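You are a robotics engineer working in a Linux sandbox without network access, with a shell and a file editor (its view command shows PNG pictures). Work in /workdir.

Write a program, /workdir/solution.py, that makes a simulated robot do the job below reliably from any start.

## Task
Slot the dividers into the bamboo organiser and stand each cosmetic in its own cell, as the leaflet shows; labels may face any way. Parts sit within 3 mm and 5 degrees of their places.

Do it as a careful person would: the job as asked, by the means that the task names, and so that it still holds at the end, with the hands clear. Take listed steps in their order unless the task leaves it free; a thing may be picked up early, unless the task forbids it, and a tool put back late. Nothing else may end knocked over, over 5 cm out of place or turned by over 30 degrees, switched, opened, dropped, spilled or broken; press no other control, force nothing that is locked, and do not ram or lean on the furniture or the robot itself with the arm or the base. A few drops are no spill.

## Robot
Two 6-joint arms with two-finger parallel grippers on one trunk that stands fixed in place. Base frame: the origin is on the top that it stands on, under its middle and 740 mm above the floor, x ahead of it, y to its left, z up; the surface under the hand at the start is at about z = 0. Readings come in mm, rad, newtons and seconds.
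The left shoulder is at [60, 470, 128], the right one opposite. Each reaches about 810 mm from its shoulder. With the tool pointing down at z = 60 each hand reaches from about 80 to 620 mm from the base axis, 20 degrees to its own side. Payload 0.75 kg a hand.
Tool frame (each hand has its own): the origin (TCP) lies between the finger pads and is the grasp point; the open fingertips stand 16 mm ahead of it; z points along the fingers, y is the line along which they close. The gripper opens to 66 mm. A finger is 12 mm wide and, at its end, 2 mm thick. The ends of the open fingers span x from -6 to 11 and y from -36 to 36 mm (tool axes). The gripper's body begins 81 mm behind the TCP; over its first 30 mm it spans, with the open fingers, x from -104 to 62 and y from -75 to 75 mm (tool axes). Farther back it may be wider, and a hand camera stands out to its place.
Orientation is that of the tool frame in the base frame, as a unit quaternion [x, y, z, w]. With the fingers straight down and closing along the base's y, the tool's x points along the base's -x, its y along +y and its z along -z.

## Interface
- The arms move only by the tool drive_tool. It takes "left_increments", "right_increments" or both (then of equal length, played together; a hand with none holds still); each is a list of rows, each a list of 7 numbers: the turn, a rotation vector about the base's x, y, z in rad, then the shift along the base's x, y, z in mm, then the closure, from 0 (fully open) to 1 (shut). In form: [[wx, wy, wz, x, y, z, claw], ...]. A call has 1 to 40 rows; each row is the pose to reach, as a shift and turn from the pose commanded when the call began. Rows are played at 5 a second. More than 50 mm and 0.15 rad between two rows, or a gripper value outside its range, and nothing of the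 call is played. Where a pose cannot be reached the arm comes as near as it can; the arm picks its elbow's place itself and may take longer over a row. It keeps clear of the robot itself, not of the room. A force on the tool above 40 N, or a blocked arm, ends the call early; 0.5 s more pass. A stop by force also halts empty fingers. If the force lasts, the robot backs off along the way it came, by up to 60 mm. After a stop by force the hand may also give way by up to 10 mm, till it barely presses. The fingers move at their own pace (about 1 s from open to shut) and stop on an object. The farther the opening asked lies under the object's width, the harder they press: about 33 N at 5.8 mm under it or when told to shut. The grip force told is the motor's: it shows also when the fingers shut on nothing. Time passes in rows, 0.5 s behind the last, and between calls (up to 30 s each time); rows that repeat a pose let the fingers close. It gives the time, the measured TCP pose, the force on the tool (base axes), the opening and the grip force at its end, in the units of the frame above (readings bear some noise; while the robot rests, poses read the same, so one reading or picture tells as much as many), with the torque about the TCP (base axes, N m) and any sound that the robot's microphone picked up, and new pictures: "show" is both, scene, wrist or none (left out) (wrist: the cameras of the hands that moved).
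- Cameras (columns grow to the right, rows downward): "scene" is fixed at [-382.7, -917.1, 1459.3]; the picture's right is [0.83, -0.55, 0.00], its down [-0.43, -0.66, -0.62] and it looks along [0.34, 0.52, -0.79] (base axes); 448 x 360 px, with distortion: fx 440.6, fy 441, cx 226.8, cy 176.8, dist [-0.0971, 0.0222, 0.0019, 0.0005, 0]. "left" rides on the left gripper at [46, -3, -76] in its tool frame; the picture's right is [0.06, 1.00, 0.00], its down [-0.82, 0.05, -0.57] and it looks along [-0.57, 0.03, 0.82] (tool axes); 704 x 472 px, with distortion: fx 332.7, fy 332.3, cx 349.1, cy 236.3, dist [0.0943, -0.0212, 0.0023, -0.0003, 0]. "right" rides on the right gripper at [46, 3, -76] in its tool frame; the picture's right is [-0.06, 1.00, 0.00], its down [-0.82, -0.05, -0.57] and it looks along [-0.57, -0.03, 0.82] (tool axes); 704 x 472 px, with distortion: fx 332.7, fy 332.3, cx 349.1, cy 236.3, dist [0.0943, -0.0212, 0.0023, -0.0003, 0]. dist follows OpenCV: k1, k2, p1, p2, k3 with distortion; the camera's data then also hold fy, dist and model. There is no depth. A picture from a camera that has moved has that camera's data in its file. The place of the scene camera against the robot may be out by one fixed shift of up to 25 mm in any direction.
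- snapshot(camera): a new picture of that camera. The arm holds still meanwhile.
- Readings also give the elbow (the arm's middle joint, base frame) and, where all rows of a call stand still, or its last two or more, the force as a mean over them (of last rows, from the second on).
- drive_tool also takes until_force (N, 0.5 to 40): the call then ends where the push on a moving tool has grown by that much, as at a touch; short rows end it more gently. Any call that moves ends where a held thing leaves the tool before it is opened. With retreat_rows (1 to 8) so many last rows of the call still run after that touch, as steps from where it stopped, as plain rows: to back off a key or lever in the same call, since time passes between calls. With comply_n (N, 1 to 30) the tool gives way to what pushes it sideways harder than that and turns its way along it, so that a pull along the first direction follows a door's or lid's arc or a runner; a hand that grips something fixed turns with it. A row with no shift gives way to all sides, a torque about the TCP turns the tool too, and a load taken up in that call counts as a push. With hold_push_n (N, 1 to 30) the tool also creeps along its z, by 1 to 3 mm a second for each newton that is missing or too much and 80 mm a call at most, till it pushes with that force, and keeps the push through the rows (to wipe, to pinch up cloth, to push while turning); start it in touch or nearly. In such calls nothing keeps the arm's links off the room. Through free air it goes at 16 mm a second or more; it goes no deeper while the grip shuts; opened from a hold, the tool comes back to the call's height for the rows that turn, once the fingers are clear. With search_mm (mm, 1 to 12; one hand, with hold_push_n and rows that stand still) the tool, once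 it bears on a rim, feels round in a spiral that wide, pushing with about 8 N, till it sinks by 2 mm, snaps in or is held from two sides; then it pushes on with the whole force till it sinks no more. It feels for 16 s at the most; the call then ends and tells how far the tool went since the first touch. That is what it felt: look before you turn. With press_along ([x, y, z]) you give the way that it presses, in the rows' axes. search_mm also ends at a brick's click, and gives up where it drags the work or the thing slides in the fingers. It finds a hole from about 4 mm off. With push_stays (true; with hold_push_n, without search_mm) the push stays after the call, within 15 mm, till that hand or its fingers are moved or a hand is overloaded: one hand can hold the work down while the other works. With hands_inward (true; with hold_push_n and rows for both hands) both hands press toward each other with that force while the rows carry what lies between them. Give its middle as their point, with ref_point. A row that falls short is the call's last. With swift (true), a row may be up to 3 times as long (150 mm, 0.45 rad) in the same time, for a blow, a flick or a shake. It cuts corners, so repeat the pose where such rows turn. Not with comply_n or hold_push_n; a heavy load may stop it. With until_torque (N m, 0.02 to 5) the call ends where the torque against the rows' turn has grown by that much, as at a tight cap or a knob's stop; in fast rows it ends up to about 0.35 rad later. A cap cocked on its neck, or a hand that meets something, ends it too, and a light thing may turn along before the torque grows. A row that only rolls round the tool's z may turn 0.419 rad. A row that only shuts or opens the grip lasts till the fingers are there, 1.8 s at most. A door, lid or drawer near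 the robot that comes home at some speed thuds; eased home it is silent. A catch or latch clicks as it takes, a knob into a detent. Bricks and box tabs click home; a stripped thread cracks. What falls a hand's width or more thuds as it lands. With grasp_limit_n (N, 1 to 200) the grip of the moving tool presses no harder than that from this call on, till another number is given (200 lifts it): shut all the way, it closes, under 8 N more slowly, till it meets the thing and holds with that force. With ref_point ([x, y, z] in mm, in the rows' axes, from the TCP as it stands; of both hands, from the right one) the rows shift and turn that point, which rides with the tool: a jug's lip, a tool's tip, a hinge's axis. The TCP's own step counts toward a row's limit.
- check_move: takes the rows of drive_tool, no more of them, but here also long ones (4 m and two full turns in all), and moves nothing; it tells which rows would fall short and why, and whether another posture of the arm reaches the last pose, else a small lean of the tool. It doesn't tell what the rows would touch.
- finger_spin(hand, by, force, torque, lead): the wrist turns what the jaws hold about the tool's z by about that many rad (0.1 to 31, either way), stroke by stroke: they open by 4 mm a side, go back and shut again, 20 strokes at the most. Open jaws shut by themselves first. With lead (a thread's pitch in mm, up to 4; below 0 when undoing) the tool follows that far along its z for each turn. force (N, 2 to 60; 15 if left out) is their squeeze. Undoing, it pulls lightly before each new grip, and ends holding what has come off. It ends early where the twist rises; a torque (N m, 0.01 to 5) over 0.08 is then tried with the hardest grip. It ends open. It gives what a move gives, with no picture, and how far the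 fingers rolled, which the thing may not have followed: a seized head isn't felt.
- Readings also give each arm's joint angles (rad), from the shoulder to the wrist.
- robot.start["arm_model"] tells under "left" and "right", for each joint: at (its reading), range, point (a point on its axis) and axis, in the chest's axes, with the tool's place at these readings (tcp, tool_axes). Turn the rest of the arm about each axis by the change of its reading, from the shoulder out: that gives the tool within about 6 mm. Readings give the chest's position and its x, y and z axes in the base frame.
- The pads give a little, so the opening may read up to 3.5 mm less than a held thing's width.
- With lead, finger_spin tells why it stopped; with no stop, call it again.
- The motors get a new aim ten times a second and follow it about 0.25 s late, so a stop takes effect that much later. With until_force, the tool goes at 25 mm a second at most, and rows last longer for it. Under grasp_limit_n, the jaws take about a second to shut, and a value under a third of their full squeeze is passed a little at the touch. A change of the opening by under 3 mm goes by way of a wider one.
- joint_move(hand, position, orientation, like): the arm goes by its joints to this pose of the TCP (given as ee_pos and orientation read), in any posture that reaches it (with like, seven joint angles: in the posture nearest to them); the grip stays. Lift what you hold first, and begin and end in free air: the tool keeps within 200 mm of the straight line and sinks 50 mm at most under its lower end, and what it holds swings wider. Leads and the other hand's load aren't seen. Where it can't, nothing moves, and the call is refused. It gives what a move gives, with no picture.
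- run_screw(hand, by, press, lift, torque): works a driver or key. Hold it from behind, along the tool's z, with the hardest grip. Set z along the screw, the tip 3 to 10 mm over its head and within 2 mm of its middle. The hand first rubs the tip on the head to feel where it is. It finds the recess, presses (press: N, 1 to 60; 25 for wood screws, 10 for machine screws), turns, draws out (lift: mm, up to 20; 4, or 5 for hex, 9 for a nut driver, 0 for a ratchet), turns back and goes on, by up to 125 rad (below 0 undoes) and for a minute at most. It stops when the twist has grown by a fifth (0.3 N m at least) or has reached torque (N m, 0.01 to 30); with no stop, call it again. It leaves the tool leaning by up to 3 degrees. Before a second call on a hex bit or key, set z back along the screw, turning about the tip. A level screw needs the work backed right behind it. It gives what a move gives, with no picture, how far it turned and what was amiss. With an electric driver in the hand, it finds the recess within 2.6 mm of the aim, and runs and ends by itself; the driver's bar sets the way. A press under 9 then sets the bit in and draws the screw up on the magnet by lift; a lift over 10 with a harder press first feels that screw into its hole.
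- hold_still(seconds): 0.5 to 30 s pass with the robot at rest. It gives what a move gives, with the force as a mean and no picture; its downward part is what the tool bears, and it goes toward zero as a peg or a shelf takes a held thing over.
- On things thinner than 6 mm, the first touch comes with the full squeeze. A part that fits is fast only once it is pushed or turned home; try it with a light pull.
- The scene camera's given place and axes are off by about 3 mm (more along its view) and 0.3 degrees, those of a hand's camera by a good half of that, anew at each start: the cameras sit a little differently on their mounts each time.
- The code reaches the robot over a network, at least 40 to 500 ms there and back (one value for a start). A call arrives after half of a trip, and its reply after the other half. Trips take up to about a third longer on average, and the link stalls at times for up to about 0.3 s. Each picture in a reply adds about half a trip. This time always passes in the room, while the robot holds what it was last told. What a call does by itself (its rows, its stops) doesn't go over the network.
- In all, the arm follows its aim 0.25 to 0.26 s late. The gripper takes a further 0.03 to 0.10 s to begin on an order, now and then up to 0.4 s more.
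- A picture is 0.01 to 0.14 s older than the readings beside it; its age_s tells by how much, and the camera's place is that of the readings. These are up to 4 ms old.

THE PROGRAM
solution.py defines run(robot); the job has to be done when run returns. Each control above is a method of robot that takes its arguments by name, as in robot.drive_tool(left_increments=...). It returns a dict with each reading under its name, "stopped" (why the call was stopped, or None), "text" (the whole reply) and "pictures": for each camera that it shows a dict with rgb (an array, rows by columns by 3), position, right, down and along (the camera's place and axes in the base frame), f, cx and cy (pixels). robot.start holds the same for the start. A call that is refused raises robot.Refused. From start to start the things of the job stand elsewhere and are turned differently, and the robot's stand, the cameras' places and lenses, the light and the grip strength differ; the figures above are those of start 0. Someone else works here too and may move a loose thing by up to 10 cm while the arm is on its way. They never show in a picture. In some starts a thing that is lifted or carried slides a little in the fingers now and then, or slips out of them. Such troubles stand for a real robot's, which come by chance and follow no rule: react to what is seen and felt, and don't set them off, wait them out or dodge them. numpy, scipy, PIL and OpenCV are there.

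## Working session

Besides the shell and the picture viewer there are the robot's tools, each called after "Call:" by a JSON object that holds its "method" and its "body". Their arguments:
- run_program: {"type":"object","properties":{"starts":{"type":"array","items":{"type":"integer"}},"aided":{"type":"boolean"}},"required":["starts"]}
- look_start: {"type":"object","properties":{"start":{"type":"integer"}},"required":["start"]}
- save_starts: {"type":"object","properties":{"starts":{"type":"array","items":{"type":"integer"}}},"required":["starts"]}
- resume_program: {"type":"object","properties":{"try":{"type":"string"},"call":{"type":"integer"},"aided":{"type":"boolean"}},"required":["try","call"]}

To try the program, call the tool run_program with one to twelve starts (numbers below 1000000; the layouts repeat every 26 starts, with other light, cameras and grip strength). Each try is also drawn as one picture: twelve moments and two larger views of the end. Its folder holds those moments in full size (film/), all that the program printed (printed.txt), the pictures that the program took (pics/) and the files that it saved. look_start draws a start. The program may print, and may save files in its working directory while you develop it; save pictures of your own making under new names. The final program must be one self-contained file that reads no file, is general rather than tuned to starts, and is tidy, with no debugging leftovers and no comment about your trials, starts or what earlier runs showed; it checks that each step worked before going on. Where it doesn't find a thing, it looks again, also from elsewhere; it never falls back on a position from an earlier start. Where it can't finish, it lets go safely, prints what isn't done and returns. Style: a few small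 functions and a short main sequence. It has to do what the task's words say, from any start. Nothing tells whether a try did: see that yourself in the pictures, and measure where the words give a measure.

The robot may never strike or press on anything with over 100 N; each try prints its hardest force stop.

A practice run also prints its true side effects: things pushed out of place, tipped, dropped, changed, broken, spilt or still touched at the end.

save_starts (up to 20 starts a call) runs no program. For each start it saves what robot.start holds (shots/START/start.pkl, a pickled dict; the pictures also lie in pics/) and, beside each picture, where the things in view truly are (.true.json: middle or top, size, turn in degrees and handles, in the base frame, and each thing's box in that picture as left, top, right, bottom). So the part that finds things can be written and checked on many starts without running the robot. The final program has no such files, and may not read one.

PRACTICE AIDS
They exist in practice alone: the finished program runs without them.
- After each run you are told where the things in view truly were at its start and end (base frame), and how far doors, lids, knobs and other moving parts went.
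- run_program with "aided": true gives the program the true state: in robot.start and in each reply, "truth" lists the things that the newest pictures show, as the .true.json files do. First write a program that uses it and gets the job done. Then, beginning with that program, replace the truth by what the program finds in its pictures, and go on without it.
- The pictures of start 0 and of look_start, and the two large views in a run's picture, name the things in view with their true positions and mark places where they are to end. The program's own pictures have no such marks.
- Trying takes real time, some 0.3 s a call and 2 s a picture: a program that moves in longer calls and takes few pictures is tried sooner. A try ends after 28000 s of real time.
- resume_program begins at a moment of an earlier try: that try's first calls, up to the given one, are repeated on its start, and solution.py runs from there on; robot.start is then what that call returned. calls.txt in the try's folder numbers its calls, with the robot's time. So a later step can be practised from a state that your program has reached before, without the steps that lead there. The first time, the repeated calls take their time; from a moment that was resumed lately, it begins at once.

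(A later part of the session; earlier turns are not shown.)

```bash
cd /workdir; ls; wc -l src/*.py dev/*.py; cat src/a_core.py src/b_arm.py
```

```text
dev
pics
runs
shots
solution.py
src
start0
v
    71 src/a_core.py
   136 src/b_arm.py
   138 src/c_vision.py
    70 src/d_kit.py
   131 src/e_things.py
   102 src/f_colour.py
   148 src/g_scene.py
   180 src/h_plan.py
   158 src/i_handle.py
    78 src/z_main.py
    27 dev/base_explore.py
    10 dev/build.py
    45 dev/cover.py
    20 dev/crop.py
    58 dev/edge.py
    33 dev/geo.py
    27 dev/kin.py
    85 dev/lib.py
    73 dev/m_div.py
    51 dev/m_obs.py
    28 dev/m_survey.py
    14 dev/mont.py
     9 dev/pics.py
    18 dev/plot.py
    13 dev/t1.py
    33 dev/t10.py
     8 dev/t11.py
    24 dev/t12.py
    12 dev/t13.py
    13 dev/t14.py
    15 dev/t15.py
    11 dev/t16.py
    12 dev/t17.py
    37 dev/t18.py
    39 dev/t19.py
    14 dev/t2.py
    18 dev/t20.py
    16 dev/t21.py
    27 dev/t22.py
    19 dev/t23.py
    13 dev/t24.py
    12 dev/t25.py
    16 dev/t3.py
    18 dev/t4.py
    21 dev/t5.py
    32 dev/t6.py
    39 dev/t7.py
    38 dev/t8.py
     9 dev/t9.py
     5 dev/u1.py
    15 dev/u10.py
    15 dev/u11.py
    19 dev/u2.py
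     7 dev/u3.py
    16 dev/u4.py
    12 dev/u5.py
     7 dev/u6.py
    20 dev/u7.py
     8 dev/u8.py
     7 dev/u9.py
    21 dev/w1.py
    47 dev/w2.py
    12 dev/w3.py
    61 dev/wrap.py
     7 dev/x1.py
    10 dev/x2.py
    18 dev/x3.py
    13 dev/x4.py
     7 dev/x5.py
    22 dev/x6.py
  2568 total
"""Build the make-up organiser as its leaflet shows: dividers first, then the cosmetics row by row.

Lengths are in mm. A pose is a 4 x 4 matrix in the base frame; most helpers take stacks of them.
"""
from collections import namedtuple
from copy import copy
from itertools import islice, product

import cv2
import numpy as np
from numpy.linalg import inv, norm
from scipy.optimize import least_squares
from scipy.spatial.transform import Rotation


class Trouble(Exception):
    """A step did not work out."""


# ---------------------------------------------------------------- poses

def shift(x=0.0, y=0.0, z=0.0):
    x, y, z = np.broadcast_arrays(x, y, z)
    pose = np.tile(np.eye(4), x.shape + (1, 1))
    pose[..., :3, 3] = np.stack([x, y, z], -1)
    return pose


def turn(axis, angle):
    i, j = {"x": (1, 2), "y": (2, 0), "z": (0, 1)}[axis]
    pose = np.tile(np.eye(4), np.shape(angle) + (1, 1))
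    pose[..., i, i] = pose[..., j, j] = np.cos(angle)
    pose[..., j, i], pose[..., i, j] = np.sin(angle), -np.sin(angle)
    return pose


def flat(x, y, yaw, z=0.0):
    return shift(x, y, z) @ turn("z", yaw)


def twist(step):
    """The pose of a rotation vector followed by a shift."""
    step = np.asarray(step, float)
    pose = shift(*np.moveaxis(step[..., 3:], -1, 0))
    pose[..., :3, :3] = Rotation.from_rotvec(step[..., :3].reshape(-1, 3)).as_matrix().reshape(step.shape[:-1] + (3, 3))
    return pose


def step_between(start, end):
    """Rotation vector and shift, in base axes, that lead from one pose to another."""
    rotation = Rotation.from_matrix(end[:3, :3] @ start[:3, :3].T).as_rotvec()
    return np.r_[rotation, end[:3, 3] - start[:3, 3]]


def stepped(pose, step):
    moved = twist(step)
    moved[:3, :3], moved[:3, 3] = moved[:3, :3] @ pose[:3, :3], pose[:3, 3] + step[3:]
    return moved


def carry(pose, points):
    return np.asarray(points, float) @ np.swapaxes(pose[..., :3, :3], -1, -2) + pose[..., None, :3, 3]


def unit(vectors):
    return vectors / (norm(vectors, axis=-1, keepdims=True) + 1e-12)


deg = np.radians
DOWN = turn("y", np.pi)

# ---------------------------------------------------------------- arms

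UPPER_ARM, FOREARM, HAND, OPENING = shift(59.55, 0, 300), 300.0, 199.7, 66.0
JOINT_LOW = np.array([-2.95, -1.7, 0.36, -2.0, 0.35, -2.95])
JOINT_HIGH = np.array([2.95, 1.17, 2.95, 2.0, 2.13, 2.95])
FRICTION = np.array([0.0052, 0.0128, 0.0075, 0.002, 0.002, 0.0055])
LEVER = np.array([200.0, 200.0, 200.0, 1.0, 1.0, 1.0])
# How far an arm may differ from its readings: joint offsets, then the seats of its base, its hand and its camera.
ARM_DOUBT = np.r_[0.015, 0.007, 0.005, 0.04, 0.03, 0.04, 0.005, 0.005, 1e-4, 2, 2, 3,
                  0.002, 0.002, 1e-4, 0.8, 0.8, 1.2, 0.003, 0.003, 0.003, 1.5, 1.5, 2.5]


class Arm:
    """One arm. Joint angles are always the motors' readings; poses are true ones unless called as read."""

    def __init__(self, robot, side):
        self.robot, self.side, self.sign = robot, side, 1 if side == "right" else -1
        self.shoulder, self.error, self.closure = shift(60, -470 * self.sign, 128), np.zeros(24), 0.0
        self.read(robot.start)
        self.mount = inv(self.as_read(self.q)) @ camera_pose(robot.start["pictures"][side])
        self.aim = self.as_read(self.q - self.sag(self.q))

    def links(self, q, error=None):
        """Poses of the elbow, the wrist and the tool."""
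        error = self.error if error is None else error
        q, sign, base = np.moveaxis(q + error[..., :6], -1, 0), self.sign, self.shoulder @ twist(error[..., 6:12])
        elbow = base @ turn("z", sign * q[0]) @ turn("y", q[1]) @ UPPER_ARM @ turn("y", q[2])
        wrist = elbow @ shift(z=FOREARM) @ turn("z", sign * q[3]) @ turn("y", q[4])
        return elbow, wrist, wrist @ turn("z", sign * q[5]) @ shift(z=HAND) @ twist(error[..., 12:18])

    def tool_at(self, q):
        return self.links(q)[2]

    def as_read(self, q):
        return self.links(q, np.zeros(24))[2]

    @property
    def tool(self):
        return self.tool_at(self.q)

    def joints_for(self, tool):
        tool = inv(self.shoulder @ twist(self.error[6:12])) @ tool @ inv(twist(self.error[12:18]))
        x, y, z = np.moveaxis(tool[..., :3, 3] - HAND * tool[..., :3, 2], -1, 0)
        upper, crank = norm(UPPER_ARM[:3, 3]), np.arctan2(UPPER_ARM[0, 3], UPPER_ARM[2, 3])
        bend = np.arccos(np.clip((x * x + y * y + z * z - upper ** 2 - FOREARM ** 2) / (2 * upper * FOREARM), -1, 1))
        waist = np.arctan2(y, x)
        lean = np.arctan2(np.hypot(x, y), z) - np.arctan2(FOREARM * np.sin(bend), upper + FOREARM * np.cos(bend))
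        rest = turn("y", -lean - bend) @ turn("z", -waist) @ tool
        return np.stack([self.sign * waist, lean - crank, bend + crank,
                         self.sign * np.arctan2(rest[..., 1, 2], rest[..., 0, 2]),
                         np.arccos(np.clip(rest[..., 2, 2], -1, 1)),
                         self.sign * np.arctan2(rest[..., 2, 1], -rest[..., 2, 0])], -1) - self.error[:6]

    def sag(self, q):
        """How far the soft joints give under the arm's own weight."""
        outward = [np.cos(q[0]), self.sign * np.sin(q[0]), 0]
        elbow, wrist, tool = ((link - self.shoulder)[:3, 3] @ outward for link in self.links(q, np.zeros(24)))
        outer = 0.45 * (elbow + wrist) + 0.5 * wrist + 0.4 * tool
        return np.array([0, 2.7e-5 * (0.4 * elbow + outer), 1.9e-5 * (outer - 1.8 * elbow), 0, 0, 0])

    def read(self, reply):
        tool = shift(*reply[self.side + "_ee_pos"])
        tool[:3, :3] = Rotation.from_quat(reply[self.side + "_orientation"]).as_matrix()
        self.q = np.delete(reply[self.side + "_joint angles"], 2)
        self.refine(tool)
        self.gap, self.force = reply[self.side + "_finger_gap"], np.array(reply[self.side + "_force"])

    def refine(self, tool):
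        """Correct the coarse joint angles by the finer reading of the tool's pose."""
        here = self.as_read(self.q)
        slopes = np.array([step_between(here, near) for near in self.as_read(self.q + 1e-4 * np.eye(6))]) * LEVER / 1e-4
        self.q = self.q + np.linalg.solve(slopes @ slopes.T + 1e4 * np.eye(6), slopes @ (step_between(here, tool) * LEVER))

    def look(self):
        picture = self.robot.snapshot(camera=self.side)["pictures"][self.side]
        self.refine(camera_pose(picture) @ inv(self.mount))
        return View(self, picture)

    def send(self, aims, closure, **options):
        """Play commanded poses; raises Trouble if the robot ends the call early."""
        steps = [(a, step_between(a, b)) for a, b in zip([self.aim, *aims], aims)]
        counts = [int(max(norm(step[:3]) / 0.14, norm(step[3:]) / 45)) + 1 for _, step in steps]
        aims = [stepped(a, step * k / count) for (a, step), count in zip(steps, counts) for k in range(1, count + 1)]
        for first in range(0, len(aims), 40):
            part = aims[first:first + 40]
            rows = [[*map(float, step_between(self.aim, aim)), float(closure)] for aim in part]
            reply = self.robot.drive_tool(**{self.side + "_increments": rows}, **options)
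            self.read(reply)
            self.aim, self.closure = part[-1], closure
            if reply["stopped"] or "out of reach" in reply["text"]:
                self.aim = self.as_read(self.q - self.sag(self.q))
                raise Trouble(f"the {self.side} arm stopped short ({reply['stopped'] or 'out of reach'})")

    def follow(self, path, pace=30.0, learn=0.5):
        """Go through joint angles at pace mm a row, pushing through the joints' friction and then easing off.

        The share learn of the miss at the end is put down to an error in the commanded pose.
        """
        corners = np.vstack([self.q, path])
        fine = np.vstack([corners[:1], *(np.linspace(a, b, 11)[1:] for a, b in zip(corners, corners[1:]))])
        travel = norm(np.diff(self.tool_at(fine)[:, :3, 3], axis=0), axis=1)
        length = np.r_[0, np.cumsum(np.maximum(travel, 270 * norm(np.diff(fine, axis=0), axis=1)) + 1e-9)]
        stops = np.linspace(0, length[-1], int(length[-1] / pace) + 2)
        way = np.stack([np.interp(stops, length, angles) for angles in fine.T], 1)
        goals = list(zip(way[1:], FRICTION * np.clip(np.diff(way, axis=0) / 0.001, -1, 1)))
        goals += [goals[-1]] * 2 + [(way[-1], 0)]
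        self.send([self.as_read(q - self.sag(q) + push) for q, push in goals], self.closure)
        miss = step_between(self.as_read(way[-1]), self.as_read(self.q))
        self.aim = stepped(self.aim, learn * miss)
        return miss

    def line(self, goal, start=None):
        """Joint angles along the straight way to a tool pose."""
        start = self.tool if start is None else start
        step = step_between(start, goal)
        count = int(norm(step * LEVER) / 15) + 1
        return self.joints_for(np.array([stepped(start, step * k / count) for k in range(1, count + 1)]))

    def glide(self, goal, pace=15.0, learn=0.5):
        return self.follow(self.line(goal), pace, learn)

    def settle(self, goal, within=1.0, tries=6):
        """Repeat the move to a tool pose until the readings agree with it."""
        for _ in range(tries):
            if norm(step_between(goal, self.tool) * LEVER * [0.4, 0.4, 0.4, 1, 1, 1]) < within:
                return
            self.glide(goal)

    def set_gap(self, gap, **options):
        """Open or shut the fingers without moving the hand."""
        self.send([self.aim] * 2, np.clip(1 - gap / OPENING, 0, 1), **options)


def slack(q):
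    """How far joint angles stay inside their useful range."""
    return np.minimum(q - JOINT_LOW, JOINT_HIGH - q).min(-1)
```

```bash
cd /workdir; cat src/c_vision.py src/d_kit.py
```

```text
# ---------------------------------------------------------------- pictures

# A finger as its camera sees it, in the tool's frame with y counted from the pad.
FINGER = np.array([(-25.7, 6.8, -50.5), (-1.2, 0, 16.6), (9.1, 0, 16.8), (12.3, 11.1, -2.8),
                   (15.5, 22, -22), (32.5, 60, -53.5), (0, 60, -90), (-33, 9, -70)])


def camera_pose(picture):
    pose = shift(*picture["position"])
    pose[:3, :3] = Rotation.from_matrix(np.transpose([picture[axis] for axis in ("right", "down", "along")])).as_matrix()
    return pose


class View:
    """A picture from a hand's camera, with the arm's state when it was taken."""

    def __init__(self, arm, picture):
        self.arm, self.q, self.gap = arm, arm.q, arm.gap
        self.mount = inv(arm.as_read(arm.q)) @ camera_pose(picture)
        self.rgb, self.dist = np.asarray(picture["rgb"], np.float32), picture["dist"]
        self.focus, self.centre = np.array([picture["f"], picture["fy"]]), np.array([picture["cx"], picture["cy"]])
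        self.align()

    def align(self):
        """Place the camera, and mask the fingers, by what is known of the arm."""
        self.camera, self.tool = self.camera_for(self.arm.error), self.arm.tool_at(self.q)
        self.free = np.ones(self.rgb.shape[:2], np.uint8)
        for finger in self.fingers():
            rim = np.linspace(finger, np.roll(finger, -1, 0), 8, axis=1).reshape(-1, 3)
            cv2.fillPoly(self.free, [self.project(carry(self.tool, rim)).astype(np.int32)], 0)
        self.free = cv2.erode(self.free, np.ones((9, 9)), borderType=cv2.BORDER_CONSTANT, borderValue=0)

    def fingers(self):
        return [(FINGER + (0, self.gap / 2, 0)) * (1, side, 1) for side in (-1, 1)]

    def camera_for(self, error):
        return self.arm.links(self.q, error)[2] @ self.mount @ twist(error[..., 18:])

    def pixels(self, points):
        """Project points of the camera's frame; those far outside its view land far outside the picture."""
        depth = np.maximum(points[..., 2], 0.6 * np.hypot(points[..., 0], points[..., 1]) + 1e-3)
        x, y = points[..., 0] / depth, points[..., 1] / depth
        (k1, k2, p1, p2), r = self.dist[:4], x * x + y * y
        gain = 1 + k1 * r + k2 * r * r + 2 * (p1 * y + p2 * x)
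        return np.stack([x * gain + p2 * r, y * gain + p1 * r], -1) * self.focus + self.centre

    def project(self, points):
        return self.pixels(carry(inv(self.camera), points))

    def shows(self, points):
        """Which points of the camera's frame are in the picture and clear of the fingers."""
        return sample(self.free, self.pixels(points)) > 0

    def covers(self, place):
        """Whether the picture shows anything close above a place."""
        return self.shows(carry(inv(self.camera), place + np.mgrid[-20:21:40, -20:21:40, 0:61:30].reshape(3, -1).T)).any()


def sample(image, pixels):
    """Interpolated values of an image at any array of pixels; zero outside it."""
    count = pixels.size // 2
    grid = np.zeros((count // 1024 + 1, 1024, 2), np.float32)
    grid.reshape(-1, 2)[:count] = pixels.reshape(-1, 2)
    values = cv2.remap(image, grid, None, cv2.INTER_LINEAR)
    return values.reshape(-1, *image.shape[2:])[:count].reshape(pixels.shape[:-1] + image.shape[2:])


# ---------------------------------------------------------------- fitting outlines
# An outline is a list of marks; a mark is three points: on the edge, a little along it, a little inside.

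def edge(start, end, inward, step=5.0):
    start, end = np.array(start, float), np.array(end, float)
    count = int(norm(end - start) / step) + 1
    points = start + (end - start) * ((np.arange(count) + 0.5) / count)[:, None]
    return np.stack([points, points + 0.1 * unit(end - start), points + 0.1 * np.array(inward)], 1)


def rectangle(half_x, half_y, z, sense=1, step=5.0):
    return np.vstack([edge((k * half_x, -half_y, z), (k * half_x, half_y, z), (-k * sense, 0, 0), step) for k in (-1, 1)]
                     + [edge((-half_x, k * half_y, z), (half_x, k * half_y, z), (0, -k * sense, 0), step) for k in (-1, 1)])


def placed(pose, outline):
    return carry(pose, outline.reshape(-1, 3)).reshape(pose.shape[:-2] + outline.shape)


def woodiness(colours):
    return colours @ np.array([1.0, 0.0, -0.5], np.float32)


def any_change(colours):
    return norm(colours, axis=-1) * 0.7


def find_edges(view, marks, reach, contrast):
    """Normals of the projected marks, how far along them the nearest strong edge lies, and how much it counts."""
    at, ahead, inside = np.moveaxis(view.pixels(marks), 1, 0)
    along = unit(ahead - at)
    normal = along[:, ::-1] * [-1, 1]
    normal *= np.sign(((inside - at) * normal).sum(1))[:, None]
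    steps = np.arange(-reach - 1, reach + 1.1, 0.5)
    strip = at[:, None, None] + steps[:, None, None] * normal[:, None, None] + np.arange(-2, 3)[:, None] * along[:, None, None]
    profile = sample(view.rgb, strip).mean(2)
    rise, steps = contrast(profile[:, 4:] - profile[:, :-4]), steps[2:-2]
    peak = np.argmax(rise * np.exp(-0.5 * (steps / reach) ** 2), 1)
    inner = np.clip(peak, 1, len(steps) - 2)
    before, top, after = (rise[np.arange(len(at)), inner + k] for k in (-1, 0, 1))
    miss = steps[inner] + 0.25 * np.clip((before - after) / np.minimum(before - 2 * top + after, -1e-6), -2, 2)
    return normal, miss, np.clip((top - 5) / 20, 0, 1) * (peak == inner)


def fit_edges(sights, prior, spread, reaches, contrast, start=None):
    """Fit parameters to the edges in pictures, looking ever nearer. Returns them, their doubt and the share of edges met.

    A sight is (view, outline, used, shows): outline maps stacks of the used parameters to marks in the
    camera's frame, and shows tells which of their points can be seen.
    """
    spread = np.asarray(spread, float)
    state = np.zeros(len(prior)) if start is None else (start - prior) / spread
    for reach in reaches:
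        slopes, misses, weights = [], [], []
        for view, outline, used, shows in sights:
            marks = outline((prior + state * spread)[used] + np.eye(len(used) + 1, len(used), -1) * 1e-3 * spread[used])
            marks = marks[:, shows(marks[0, :, 0])]
            normal, miss, weight = find_edges(view, marks[0], reach, contrast)
            at, slope = view.pixels(marks[:, :, 0]), np.zeros((len(miss), len(prior)))
            slope[:, used] = ((at[1:] - at[0]) * normal).sum(-1).T * 1e3
            slopes.append(slope), misses.append(miss), weights.append(weight)
        slope, miss, weight = map(np.concatenate, (slopes, misses, weights))
        step, noise = np.zeros(len(prior)), 0.25 * reach + 0.3
        for width in (2, 1.4, 1, 1):
            trust = weight / (1 + ((miss - slope @ step) / (width * noise)) ** 2) ** 2 / noise ** 2
            firmness = slope.T @ (slope * trust[:, None]) + np.eye(len(prior))
            step = np.linalg.solve(firmness, slope.T @ (trust * miss) - state)
        state = state + step
    met = (weight > 0.15) & (np.abs(miss - slope @ step) < 1.2)
    shares = [part.sum() / (len(part) + 5) for part in np.split(met, np.cumsum([len(m) for m in misses])[:-1])]
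    return prior + state * spread, np.sqrt(np.diag(inv(firmness))) * spread, np.array(shares)
# ---------------------------------------------------------------- the organiser and the calibration

FELT, FLOOR, RIM, PITCH = 8.0, 16.0, 48.0, 44.0
TRAY_OUTLINE = np.vstack([rectangle(72.1, 94.1, RIM), rectangle(63.9, 85.9, RIM, -1)])
BOARD_OUTLINE = rectangle(139.2, 359.4, 7.4, -1)


def spot_tray(view):
    """Search a picture for the organiser's rim; returns its rough pose in the camera's frame."""
    across = np.arange(-300, 300, 2.0)
    grid = np.stack(np.broadcast_arrays(across, across[:, None], RIM), -1)
    x, y = np.abs(np.meshgrid(np.arange(-80, 81, 2.0), np.arange(-102, 103, 2.0)))
    depth = np.maximum(x - 68, y - 90)
    template = ((np.abs(depth) <= 4) - 0.5 * (np.abs(depth) <= 10)).astype(np.float32)
    wood, best = woodiness(view.rgb) * view.free, (-np.inf, None)
    for plane in flat(320, 0, deg(np.arange(-15, 16, 3.0))[:, None], np.arange(-30, 31, 10.0)).reshape(-1, 4, 4):
        rectified = sample(wood, view.project(carry(plane, grid)))
        _, score, _, (column, row) = cv2.minMaxLoc(cv2.matchTemplate(rectified, template, cv2.TM_CCORR))
        if score > best[0]:
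            best = score, plane @ shift(across[column] + 80, across[row] + 102)
    return inv(view.camera) @ best[1]


def lock_on(view):
    """The organiser's pose in the camera's frame, or None if the picture does not show it."""
    rough = spot_tray(view) @ shift(z=RIM)
    sight = view, lambda p: placed(rough @ twist(p) @ shift(z=-RIM), TRAY_OUTLINE), np.arange(6), view.shows
    step, _, share = fit_edges([sight], np.zeros(6), [0.06] * 3 + [10] * 3, (10, 7, 5, 3, 2), woodiness)
    note("lock", view.arm.side, step, share)
    return rough @ twist(step) @ shift(z=-RIM) if share[0] > 0.6 else None


def finger_sight(view, used):
    """The fingers' own edges, which tell how the camera sits on the hand."""
    marks = np.vstack([np.vstack([edge(0.6 * a + 0.4 * b, b, (0, -a[1], 0), 4), edge(b, c, (0, -a[1], 0), 3), edge(c, d, (30, 0, 0), 4)])
                       for a, b, c, d, *_ in view.fingers()])
    return view, lambda p: placed(inv(view.arm.mount @ twist(p)), marks), used, lambda points: np.full(len(points), True)


def calibrate(arms, views):
    """Find how both arms differ from their readings, along with the poses of the organiser and its board."""
    prior = np.r_[np.zeros(48), 320, 0, 0, 20, 0, 0]
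    spread = np.r_[ARM_DOUBT, ARM_DOUBT, 200, 200, 0.2, 3, 3, 0.01]

    def sight(view):
        def outline(p):
            tray = inv(view.camera_for(p[:, :24])) @ flat(*p[:, 24:27].T)
            return np.concatenate([placed(tray, TRAY_OUTLINE), placed(tray @ flat(*p[:, 27:].T), BOARD_OUTLINE)], 1)
        return view, outline, np.r_[24 * arms.index(view.arm) + np.arange(24), 48:54], view.shows

    def first_lock(arm):
        for view in views:
            if view.arm is arm and (pose := lock_on(view)) is not None:
                return sight(view), placed(pose, TRAY_OUTLINE)[::20, 0]
        raise Trouble(f"the {arm.side} camera does not find the organiser")

    def mismatch(state):
        p = prior + state * spread
        return np.r_[np.ravel([outline(p[None, used])[0, ::20, 0][:len(rim)] - rim for (_, outline, used, _), rim in locks]), state]

    locks = [first_lock(arm) for arm in arms]
    start = prior + least_squares(mismatch, np.zeros(54)).x * spread
    sights = [sight(view) for view in views] + [finger_sight(view, 24 * arms.index(view.arm) + np.arange(18, 24)) for view in views]
    found, doubt, shares = fit_edges(sights, prior, spread, (14, 12, 10, 7, 5, 3, 2, 2), woodiness, start)
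    note("calibration", np.degrees(found[[0, 1, 2, 3, 4, 5, 24, 25, 26, 27, 28, 29]]), found[48:], shares)
    for arm, error in zip(arms, found[:48].reshape(2, 24)):
        arm.error = error
    for view in views:
        view.align()
    return flat(*found[48:51]), flat(*found[48:51]) @ flat(*found[51:])
```

```bash
cd /workdir; cat src/e_things.py src/f_colour.py
```

```text
# ---------------------------------------------------------------- things

def lipstick(colour):
    return [(1, 25.4, 10.6, 10.7, "black"), (29.2, 75.6, 10.8, 10.8, colour)], (58, 48, 38)


def varnish(colour):
    return [(1.3, 29.8, 13.9, 14.3, colour), (29.8, 38.5, 14.3, 9.1, colour), (38.5, 73.6, 9.1, 7.9, "white")], (56, 49, 16)


# In the leaflet's order: rows from the back, each from the left. Each has sections (two heights, the radii
# there and a colour) and the heights at which to grip it, the best first.
COSMETICS = {
    "primer": ([(1.1, 66.3, 15.8, 15.8, "beige"), (69.7, 99.8, 12.6, 12.4, "gold")], (82, 50)),
    "face mist": ([(1.5, 78.7, 14.8, 14.8, "teal"), (83.6, 107.7, 10.3, 9.8, "silver")], (93, 62)),
    "lip gloss": ([(1, 56.5, 10.6, 10.7, "purple"), (56.6, 97.7, 11, 10.6, "silver")], (80, 68, 45)),
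    "kabuki brush": ([(1.2, 54, 14.4, 14.7, "black"), (56, 77.8, 13.6, 17.2, "brown"), (77.8, 88.7, 17.2, 10.7, "brown")], (72, 40)),
    "red lipstick": lipstick("red"), "pink lipstick": lipstick("pink"), "orange lipstick": lipstick("orange"),
    "blush stick": ([(1, 24.5, 14.4, 14.4, "white"), (27.8, 69.6, 14.4, 14.4, "white")], (52, 43, 35)),
    "blue nail varnish": varnish("blue"), "green nail varnish": varnish("green"), "yellow nail varnish": varnish("yellow")}


class Block:
    """A box-shaped thing; its pose is that of the middle of its underside."""

    def __init__(self, name, pose, size, marks=None):
        self.name, self.pose, self.half, self.height, self.marks = name, pose, np.array(size) / 2, size[2], marks

    def distance(self, points):
        beyond = np.abs(carry(inv(self.pose), points) - (0, 0, self.half[2])) - self.half
        return norm(np.maximum(beyond, 0), axis=-1) + np.minimum(beyond.max(-1), 0)

    def outline(self, pose):
        return placed(pose, self.marks)


class Divider(Block):
    """A divider that runs along its x axis. The long ones are slotted from above, the short ones from below."""

    spins = turn("z", np.array([0, np.pi]))

    def __init__(self, kind, pose):
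        length, slots, mouth, holds = (171, (-44, 0, 44), 36, (22, -22)) if kind == "long" else (127, (-22, 22), 0, (0, 42, -42))
        marks = [rectangle(length / 2, 2, z, step=4) for z in (0, 36)]
        marks = [part[np.abs(part[:, 0, :1] - slots).min(1) > 5] for part in marks]
        marks += [edge((x, -1, 36), (x, 1, 36), (-x, 0, 0), 0.7) for x in (-length / 2, length / 2)]
        for x, k in product(slots, (-1, 1)):
            marks += [edge((x + 4.4 * k, -1, mouth), (x + 4.4 * k, 1, mouth), (k, 0, 0), 1.5)]
            marks += [edge((x + 2.4 * k, y, 18), (x + 2.4 * k, y, mouth), (k, 0, 0), 4)[:-1] for y in (-2, 2)]
        marks += [edge((x, y, 0), (x, y, 36), (-x, 0, 0), 3) for x in (-length / 2, length / 2) for y in (-2, 2)]
        super().__init__(kind + " divider", pose, (length, 4, 36), np.vstack(marks))
        self.holds = [((x, 0, 19), 4, 2.0 * (abs(x) > 30)) for x in holds]
        self.shell = np.mgrid[-1:1:21j, 0:1, 0:2:3j].reshape(3, -1).T * self.half


class Round:
    """A thing turned about its z axis; its pose is that of the middle of its foot."""

    def __init__(self, name, pose, sections):
        self.name, self.pose, self.sections = name, pose, sections
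        self.profile = np.vstack([((low, lower), (high, upper)) for low, high, lower, upper, _ in sections]).T
        self.height, self.radius = self.profile.max(1)

    def distance(self, points):
        x, y, z = np.moveaxis(carry(inv(self.pose), points), -1, 0)
        off_axis, nearest = np.hypot(x, y), np.inf
        for low, high, lower, upper, _ in self.sections:
            out, past = off_axis - np.interp(z, (low, high), (lower, upper)), np.maximum(low - z, z - high)
            nearest = np.minimum(nearest, np.hypot(np.maximum(out, 0), np.maximum(past, 0)) + np.minimum(np.maximum(out, past), 0))
        return nearest


class Cosmetic(Round):
    """A bottle, stick or brush. A hold is a place to grip, the width there and how much less it is liked."""

    spins = turn("z", deg(np.arange(0, 360, 15.0)))

    def __init__(self, name):
        super().__init__(name, None, COSMETICS[name][0])
        self.holds = [((0, 0, z), 2 * np.interp(z + np.arange(-7, 11), *self.profile).max(), (self.height - z - 17) / 8) for z in COSMETICS[name][1]]
        z = np.linspace(0, self.height, 9)
        self.shell = around(deg(np.arange(0, 360, 45))[:, None], np.interp(z, *self.profile), z, 0, 0, 1)[:, :, 0].reshape(-1, 3)

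    def outline(self, pose):
        """Marks on the flanks and rings for a stack of poses in the camera's frame."""
        eye, marks = inv(pose)[:, :3, 3], []
        facing, away = np.arctan2(eye[:, 1:2], eye[:, :1]), np.hypot(eye[:, 1:2], eye[:, :1])
        for low, high, lower, upper, _ in self.sections:
            slope, z = (upper - lower) / (high - low), np.arange(low + 3, high - 1, 4.0)
            flank = np.arccos(np.clip((lower + slope * (eye[:, 2:] - low)) / away, -1, 1))
            marks += [around(facing + side * flank, lower + slope * (z - low), z, 0, slope, 1) for side in (-1, 1)]
            ring = facing + np.linspace(-np.pi, np.pi, 16, endpoint=False)
            marks += [around(ring, radius, level, 1 / radius, 0, 0) for radius, level in ((lower, low), (upper, high))]
        marks = np.concatenate(marks, 1)
        return carry(pose, marks.reshape(len(pose), -1, 3)).reshape(marks.shape)


def around(angle, radius, z, *along):
    """Marks at cylinder coordinates, on edges that run along the given change of those."""
    steps = 0.1 * np.array([(0, 0, 0), along, (0, -1, 0)])
    angle, radius, z = (value[..., None] + step for value, step in zip(np.broadcast_arrays(angle, radius, z), steps.T))
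    return np.stack([radius * np.cos(angle), radius * np.sin(angle), z], -1)


def clearance(things, points):
    return np.min([thing.distance(points) for thing in things] + [np.full(points.shape[:-1], 999.0)], 0)


def in_sight(view, points, things):
    """Which points a picture shows, unhidden by the things."""
    rays = points[:, None] + unit(view.camera[:3, 3] - points)[:, None] * np.geomspace(2.5, 170, 20)[:, None]
    return view.shows(carry(inv(view.camera), points)) & (clearance(things, rays).min(1) > -0.3)


def refit(thing, views, others, spread, reaches=(4, 3, 2, 2), frame=None, quiet=False):
    """Fit a thing's pose to its edges, turning it about frame. Returns the share of them met in each picture."""
    frame = shift(*(thing.pose @ shift(z=thing.height / 2))[:3, 3]) if frame is None else frame
    seat = inv(frame) @ thing.pose

    def sight(view):
        marks = thing.outline((inv(view.camera) @ thing.pose)[None])[0]
        seen = in_sight(view, carry(view.camera, marks[:, 0]), [thing, *others])
        return view, lambda p: thing.outline(inv(view.camera) @ frame @ twist(p) @ seat), np.arange(6), lambda _: seen

    sights = [one for one in map(sight, views) if one[3](None).sum() > 10]
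    if not sights:
        return np.zeros(1)
    step, doubt, shares = fit_edges(sights, np.zeros(6), np.array(spread) + 1e-6, reaches, any_change)
    note("refit", thing.name, step * SHOW, doubt * SHOW, shares, skip=quiet)
    thing.pose = frame @ twist(step) @ seat
    return shares
# ---------------------------------------------------------------- colours

# Redness, blueness and brightness of each colour, and the spread of its brightness. The first three are backgrounds.
COLOURS = {"felt": (0.06, 0.13, 4.6, 0.35), "table": (-0.03, 0.08, 5.1, 0.25), "wall": (-0.13, 0.33, 4.6, 0.4),
           "beige": (0.2, -0.19, 4.75, 0.4), "gold": (0.28, -0.68, 4.4, 0.5), "teal": (-0.61, 0.02, 4.55, 0.4),
           "silver": (0.03, 0.06, 4.8, 0.6), "purple": (0.33, 0.69, 4.25, 0.4), "black": (0.05, 0.07, 3.5, 0.3),
           "brown": (0.27, -0.13, 4.3, 0.4), "red": (1.2, 0.2, 4.25, 0.4), "pink": (0.52, 0.24, 5.0, 0.4),
           "orange": (0.65, -0.52, 4.6, 0.4), "white": (0.01, 0.0, 5.3, 0.45), "green": (-0.66, -0.32, 4.4, 0.4),
           "yellow": (0.15, -0.87, 4.8, 0.4), "blue": (-0.33, 0.64, 4.4, 0.4)}


def tints(view, board):
    """Redness, blueness and brightness of a picture, balanced on the felt and the table."""
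    logs = np.log(view.rgb + 8)
    raw = np.dstack([logs[..., 0] - logs[..., 1], logs[..., 2] - logs[..., 1], logs.mean(2)])
    x, y = np.mgrid[-300:200:6, -420:420:6].reshape(2, -1)
    felt = (np.abs(x) < 140) & (np.abs(y) < 360)
    ground = carry(inv(view.camera) @ board, np.c_[x, y, FELT * felt])
    cast = sample(raw, view.pixels(ground)) - np.where(felt[:, None], (0.06, 0.13, 4.72), (-0.03, 0.08, 5.21))
    raw -= np.median(np.vstack([cast[view.shows(ground)], (0, -0.06, -0.3)]), 0).astype(np.float32)
    raw[view.rgb.min(2) > 235, :2] = 0
    return raw


def covered(view, blocks):
    """Which pixels of the halved picture look toward the blocks."""
    mask = np.zeros(np.array(view.free.shape) // 2, np.uint8)
    for block in blocks:
        points = carry(inv(view.camera) @ block.pose, np.mgrid[-1:1:15j, -1:1:15j, 0:2:5j].reshape(3, -1).T * block.half)
        if (points[:, 2] > 10).any():
            cv2.fillConvexPoly(mask, cv2.convexHull(np.int32(view.pixels(points[points[:, 2] > 10]) / 2)), 1)
    return mask > 0


def likeness(view, board, backdrops):
    """For each pixel of the halved picture, how much it looks like each colour; it counts less on the backdrops."""
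    red, blue, light = np.moveaxis(cv2.pyrDown(view.tints), -1, 0)
    odds = []
    for a, b, level, spread in COLOURS.values():
        strength = float(np.hypot(a, b))
        fade, hue = ((red - a) * a + (blue - b) * b) / strength, (red * b - blue * a) / strength
        widths = 0.25 * strength + 0.025, 0.08 * strength + 0.035, spread
        odds.append(np.exp(-0.5 * sum((miss / width) ** 2 for miss, width in zip((fade, hue, light - level), widths))) / float(np.prod(widths)))
    on_board = covered(view, [board])
    ground = np.where(on_board, odds[0] + 0.1 * odds[1], odds[1] + odds[2]) + 4
    weight = np.where(covered(view, backdrops), np.float32(110), np.float32(255))
    return np.dstack([np.uint8(weight * one / (one + ground)) for one in odds])


def colour_at(thing, z):
    """The numbers of a cosmetic's colours at these heights."""
    numbers = np.array([list(COLOURS).index(section[4]) for section in thing.sections])
    return numbers[np.searchsorted([section[1] for section in thing.sections[:-1]], z)]


def colour_match(thing, poses, views):
    """How well each pose explains the pictures: the thing's colours within its outline and not beside it."""
    z = np.linspace(3, thing.height - 3, 12)
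    radius = np.interp(z, *thing.profile)
    offsets, total, count = radius[:, None] * [-1, -0.6, 0.6, 1] + [-4, 0, 0, 4], np.zeros(len(poses)), 12
    for view in views:
        local = inv(view.camera) @ poses
        points, axis = carry(local, z[:, None] * [0, 0, 1]), local[:, None, :3, 2]
        side = np.cross(axis, unit(points))
        met = z - radius * (axis * unit(points)).sum(-1) / (norm(side, axis=-1) + 0.01)
        pixels = view.pixels(points[:, :, None] + unit(side)[:, :, None] * offsets[..., None])
        column, row = np.moveaxis(np.clip(pixels + 0.5, 0, np.array(view.free.shape[::-1]) - 1).astype(int), -1, 0)
        like, seen = view.likeness[row // 2, column // 2, colour_at(thing, met)[..., None]], view.free[row, column]
        total, count = total + ((like * seen) @ [-0.6, 1, 1, -0.6]).sum(1) / 255, count + seen[..., 1:3].sum((1, 2))
    return total / count


def ring_match(thing, views):
    """How golden the pictures are where a cosmetic's ring should be; this tells the ends of a plain one apart."""
    level, yellow = (thing.sections[0][1] + thing.sections[1][0]) / 2, [0.0]
    for view in views:
        local = inv(view.camera) @ thing.pose
        facing = np.arctan2(*inv(local)[[1, 0], 3])
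        points = carry(local, around(facing + np.linspace(-1, 1, 9), thing.sections[0][3], level, 0, 0, 1)[:, 0])
        yellow += list(-sample(view.tints, view.pixels(points[view.shows(points)]))[:, 1])
    return np.mean(np.clip(yellow, 0, 0.25))


def colour_votes(views, spots):
    """How much the pictures agree that a patch of each colour is at each spot."""
    votes, voters = np.zeros((*spots.shape[:-1], len(COLOURS)), np.float32), np.full(spots.shape[:-1], 2)
    for view in views:
        local = carry(inv(view.camera), spots)
        seen = view.shows(local)
        column, row = (view.pixels(local[seen]) / 2).astype(int).T
        patches = cv2.morphologyEx(view.likeness, cv2.MORPH_OPEN, np.ones((5, 5)))
        votes[seen] += patches[row, column] - 0.8 * cv2.blur(patches, (41, 41))[row, column]
        voters += seen
    return votes / voters[..., None]


def peaks(spots, votes, count, apart=35):
    """The spots with the most votes, well apart."""
    for _ in range(count):
        best = spots[np.unravel_index(votes.argmax(), votes.shape)]
        votes = np.where(norm(spots - best, axis=-1) < apart, -np.inf, votes)
        yield best
```

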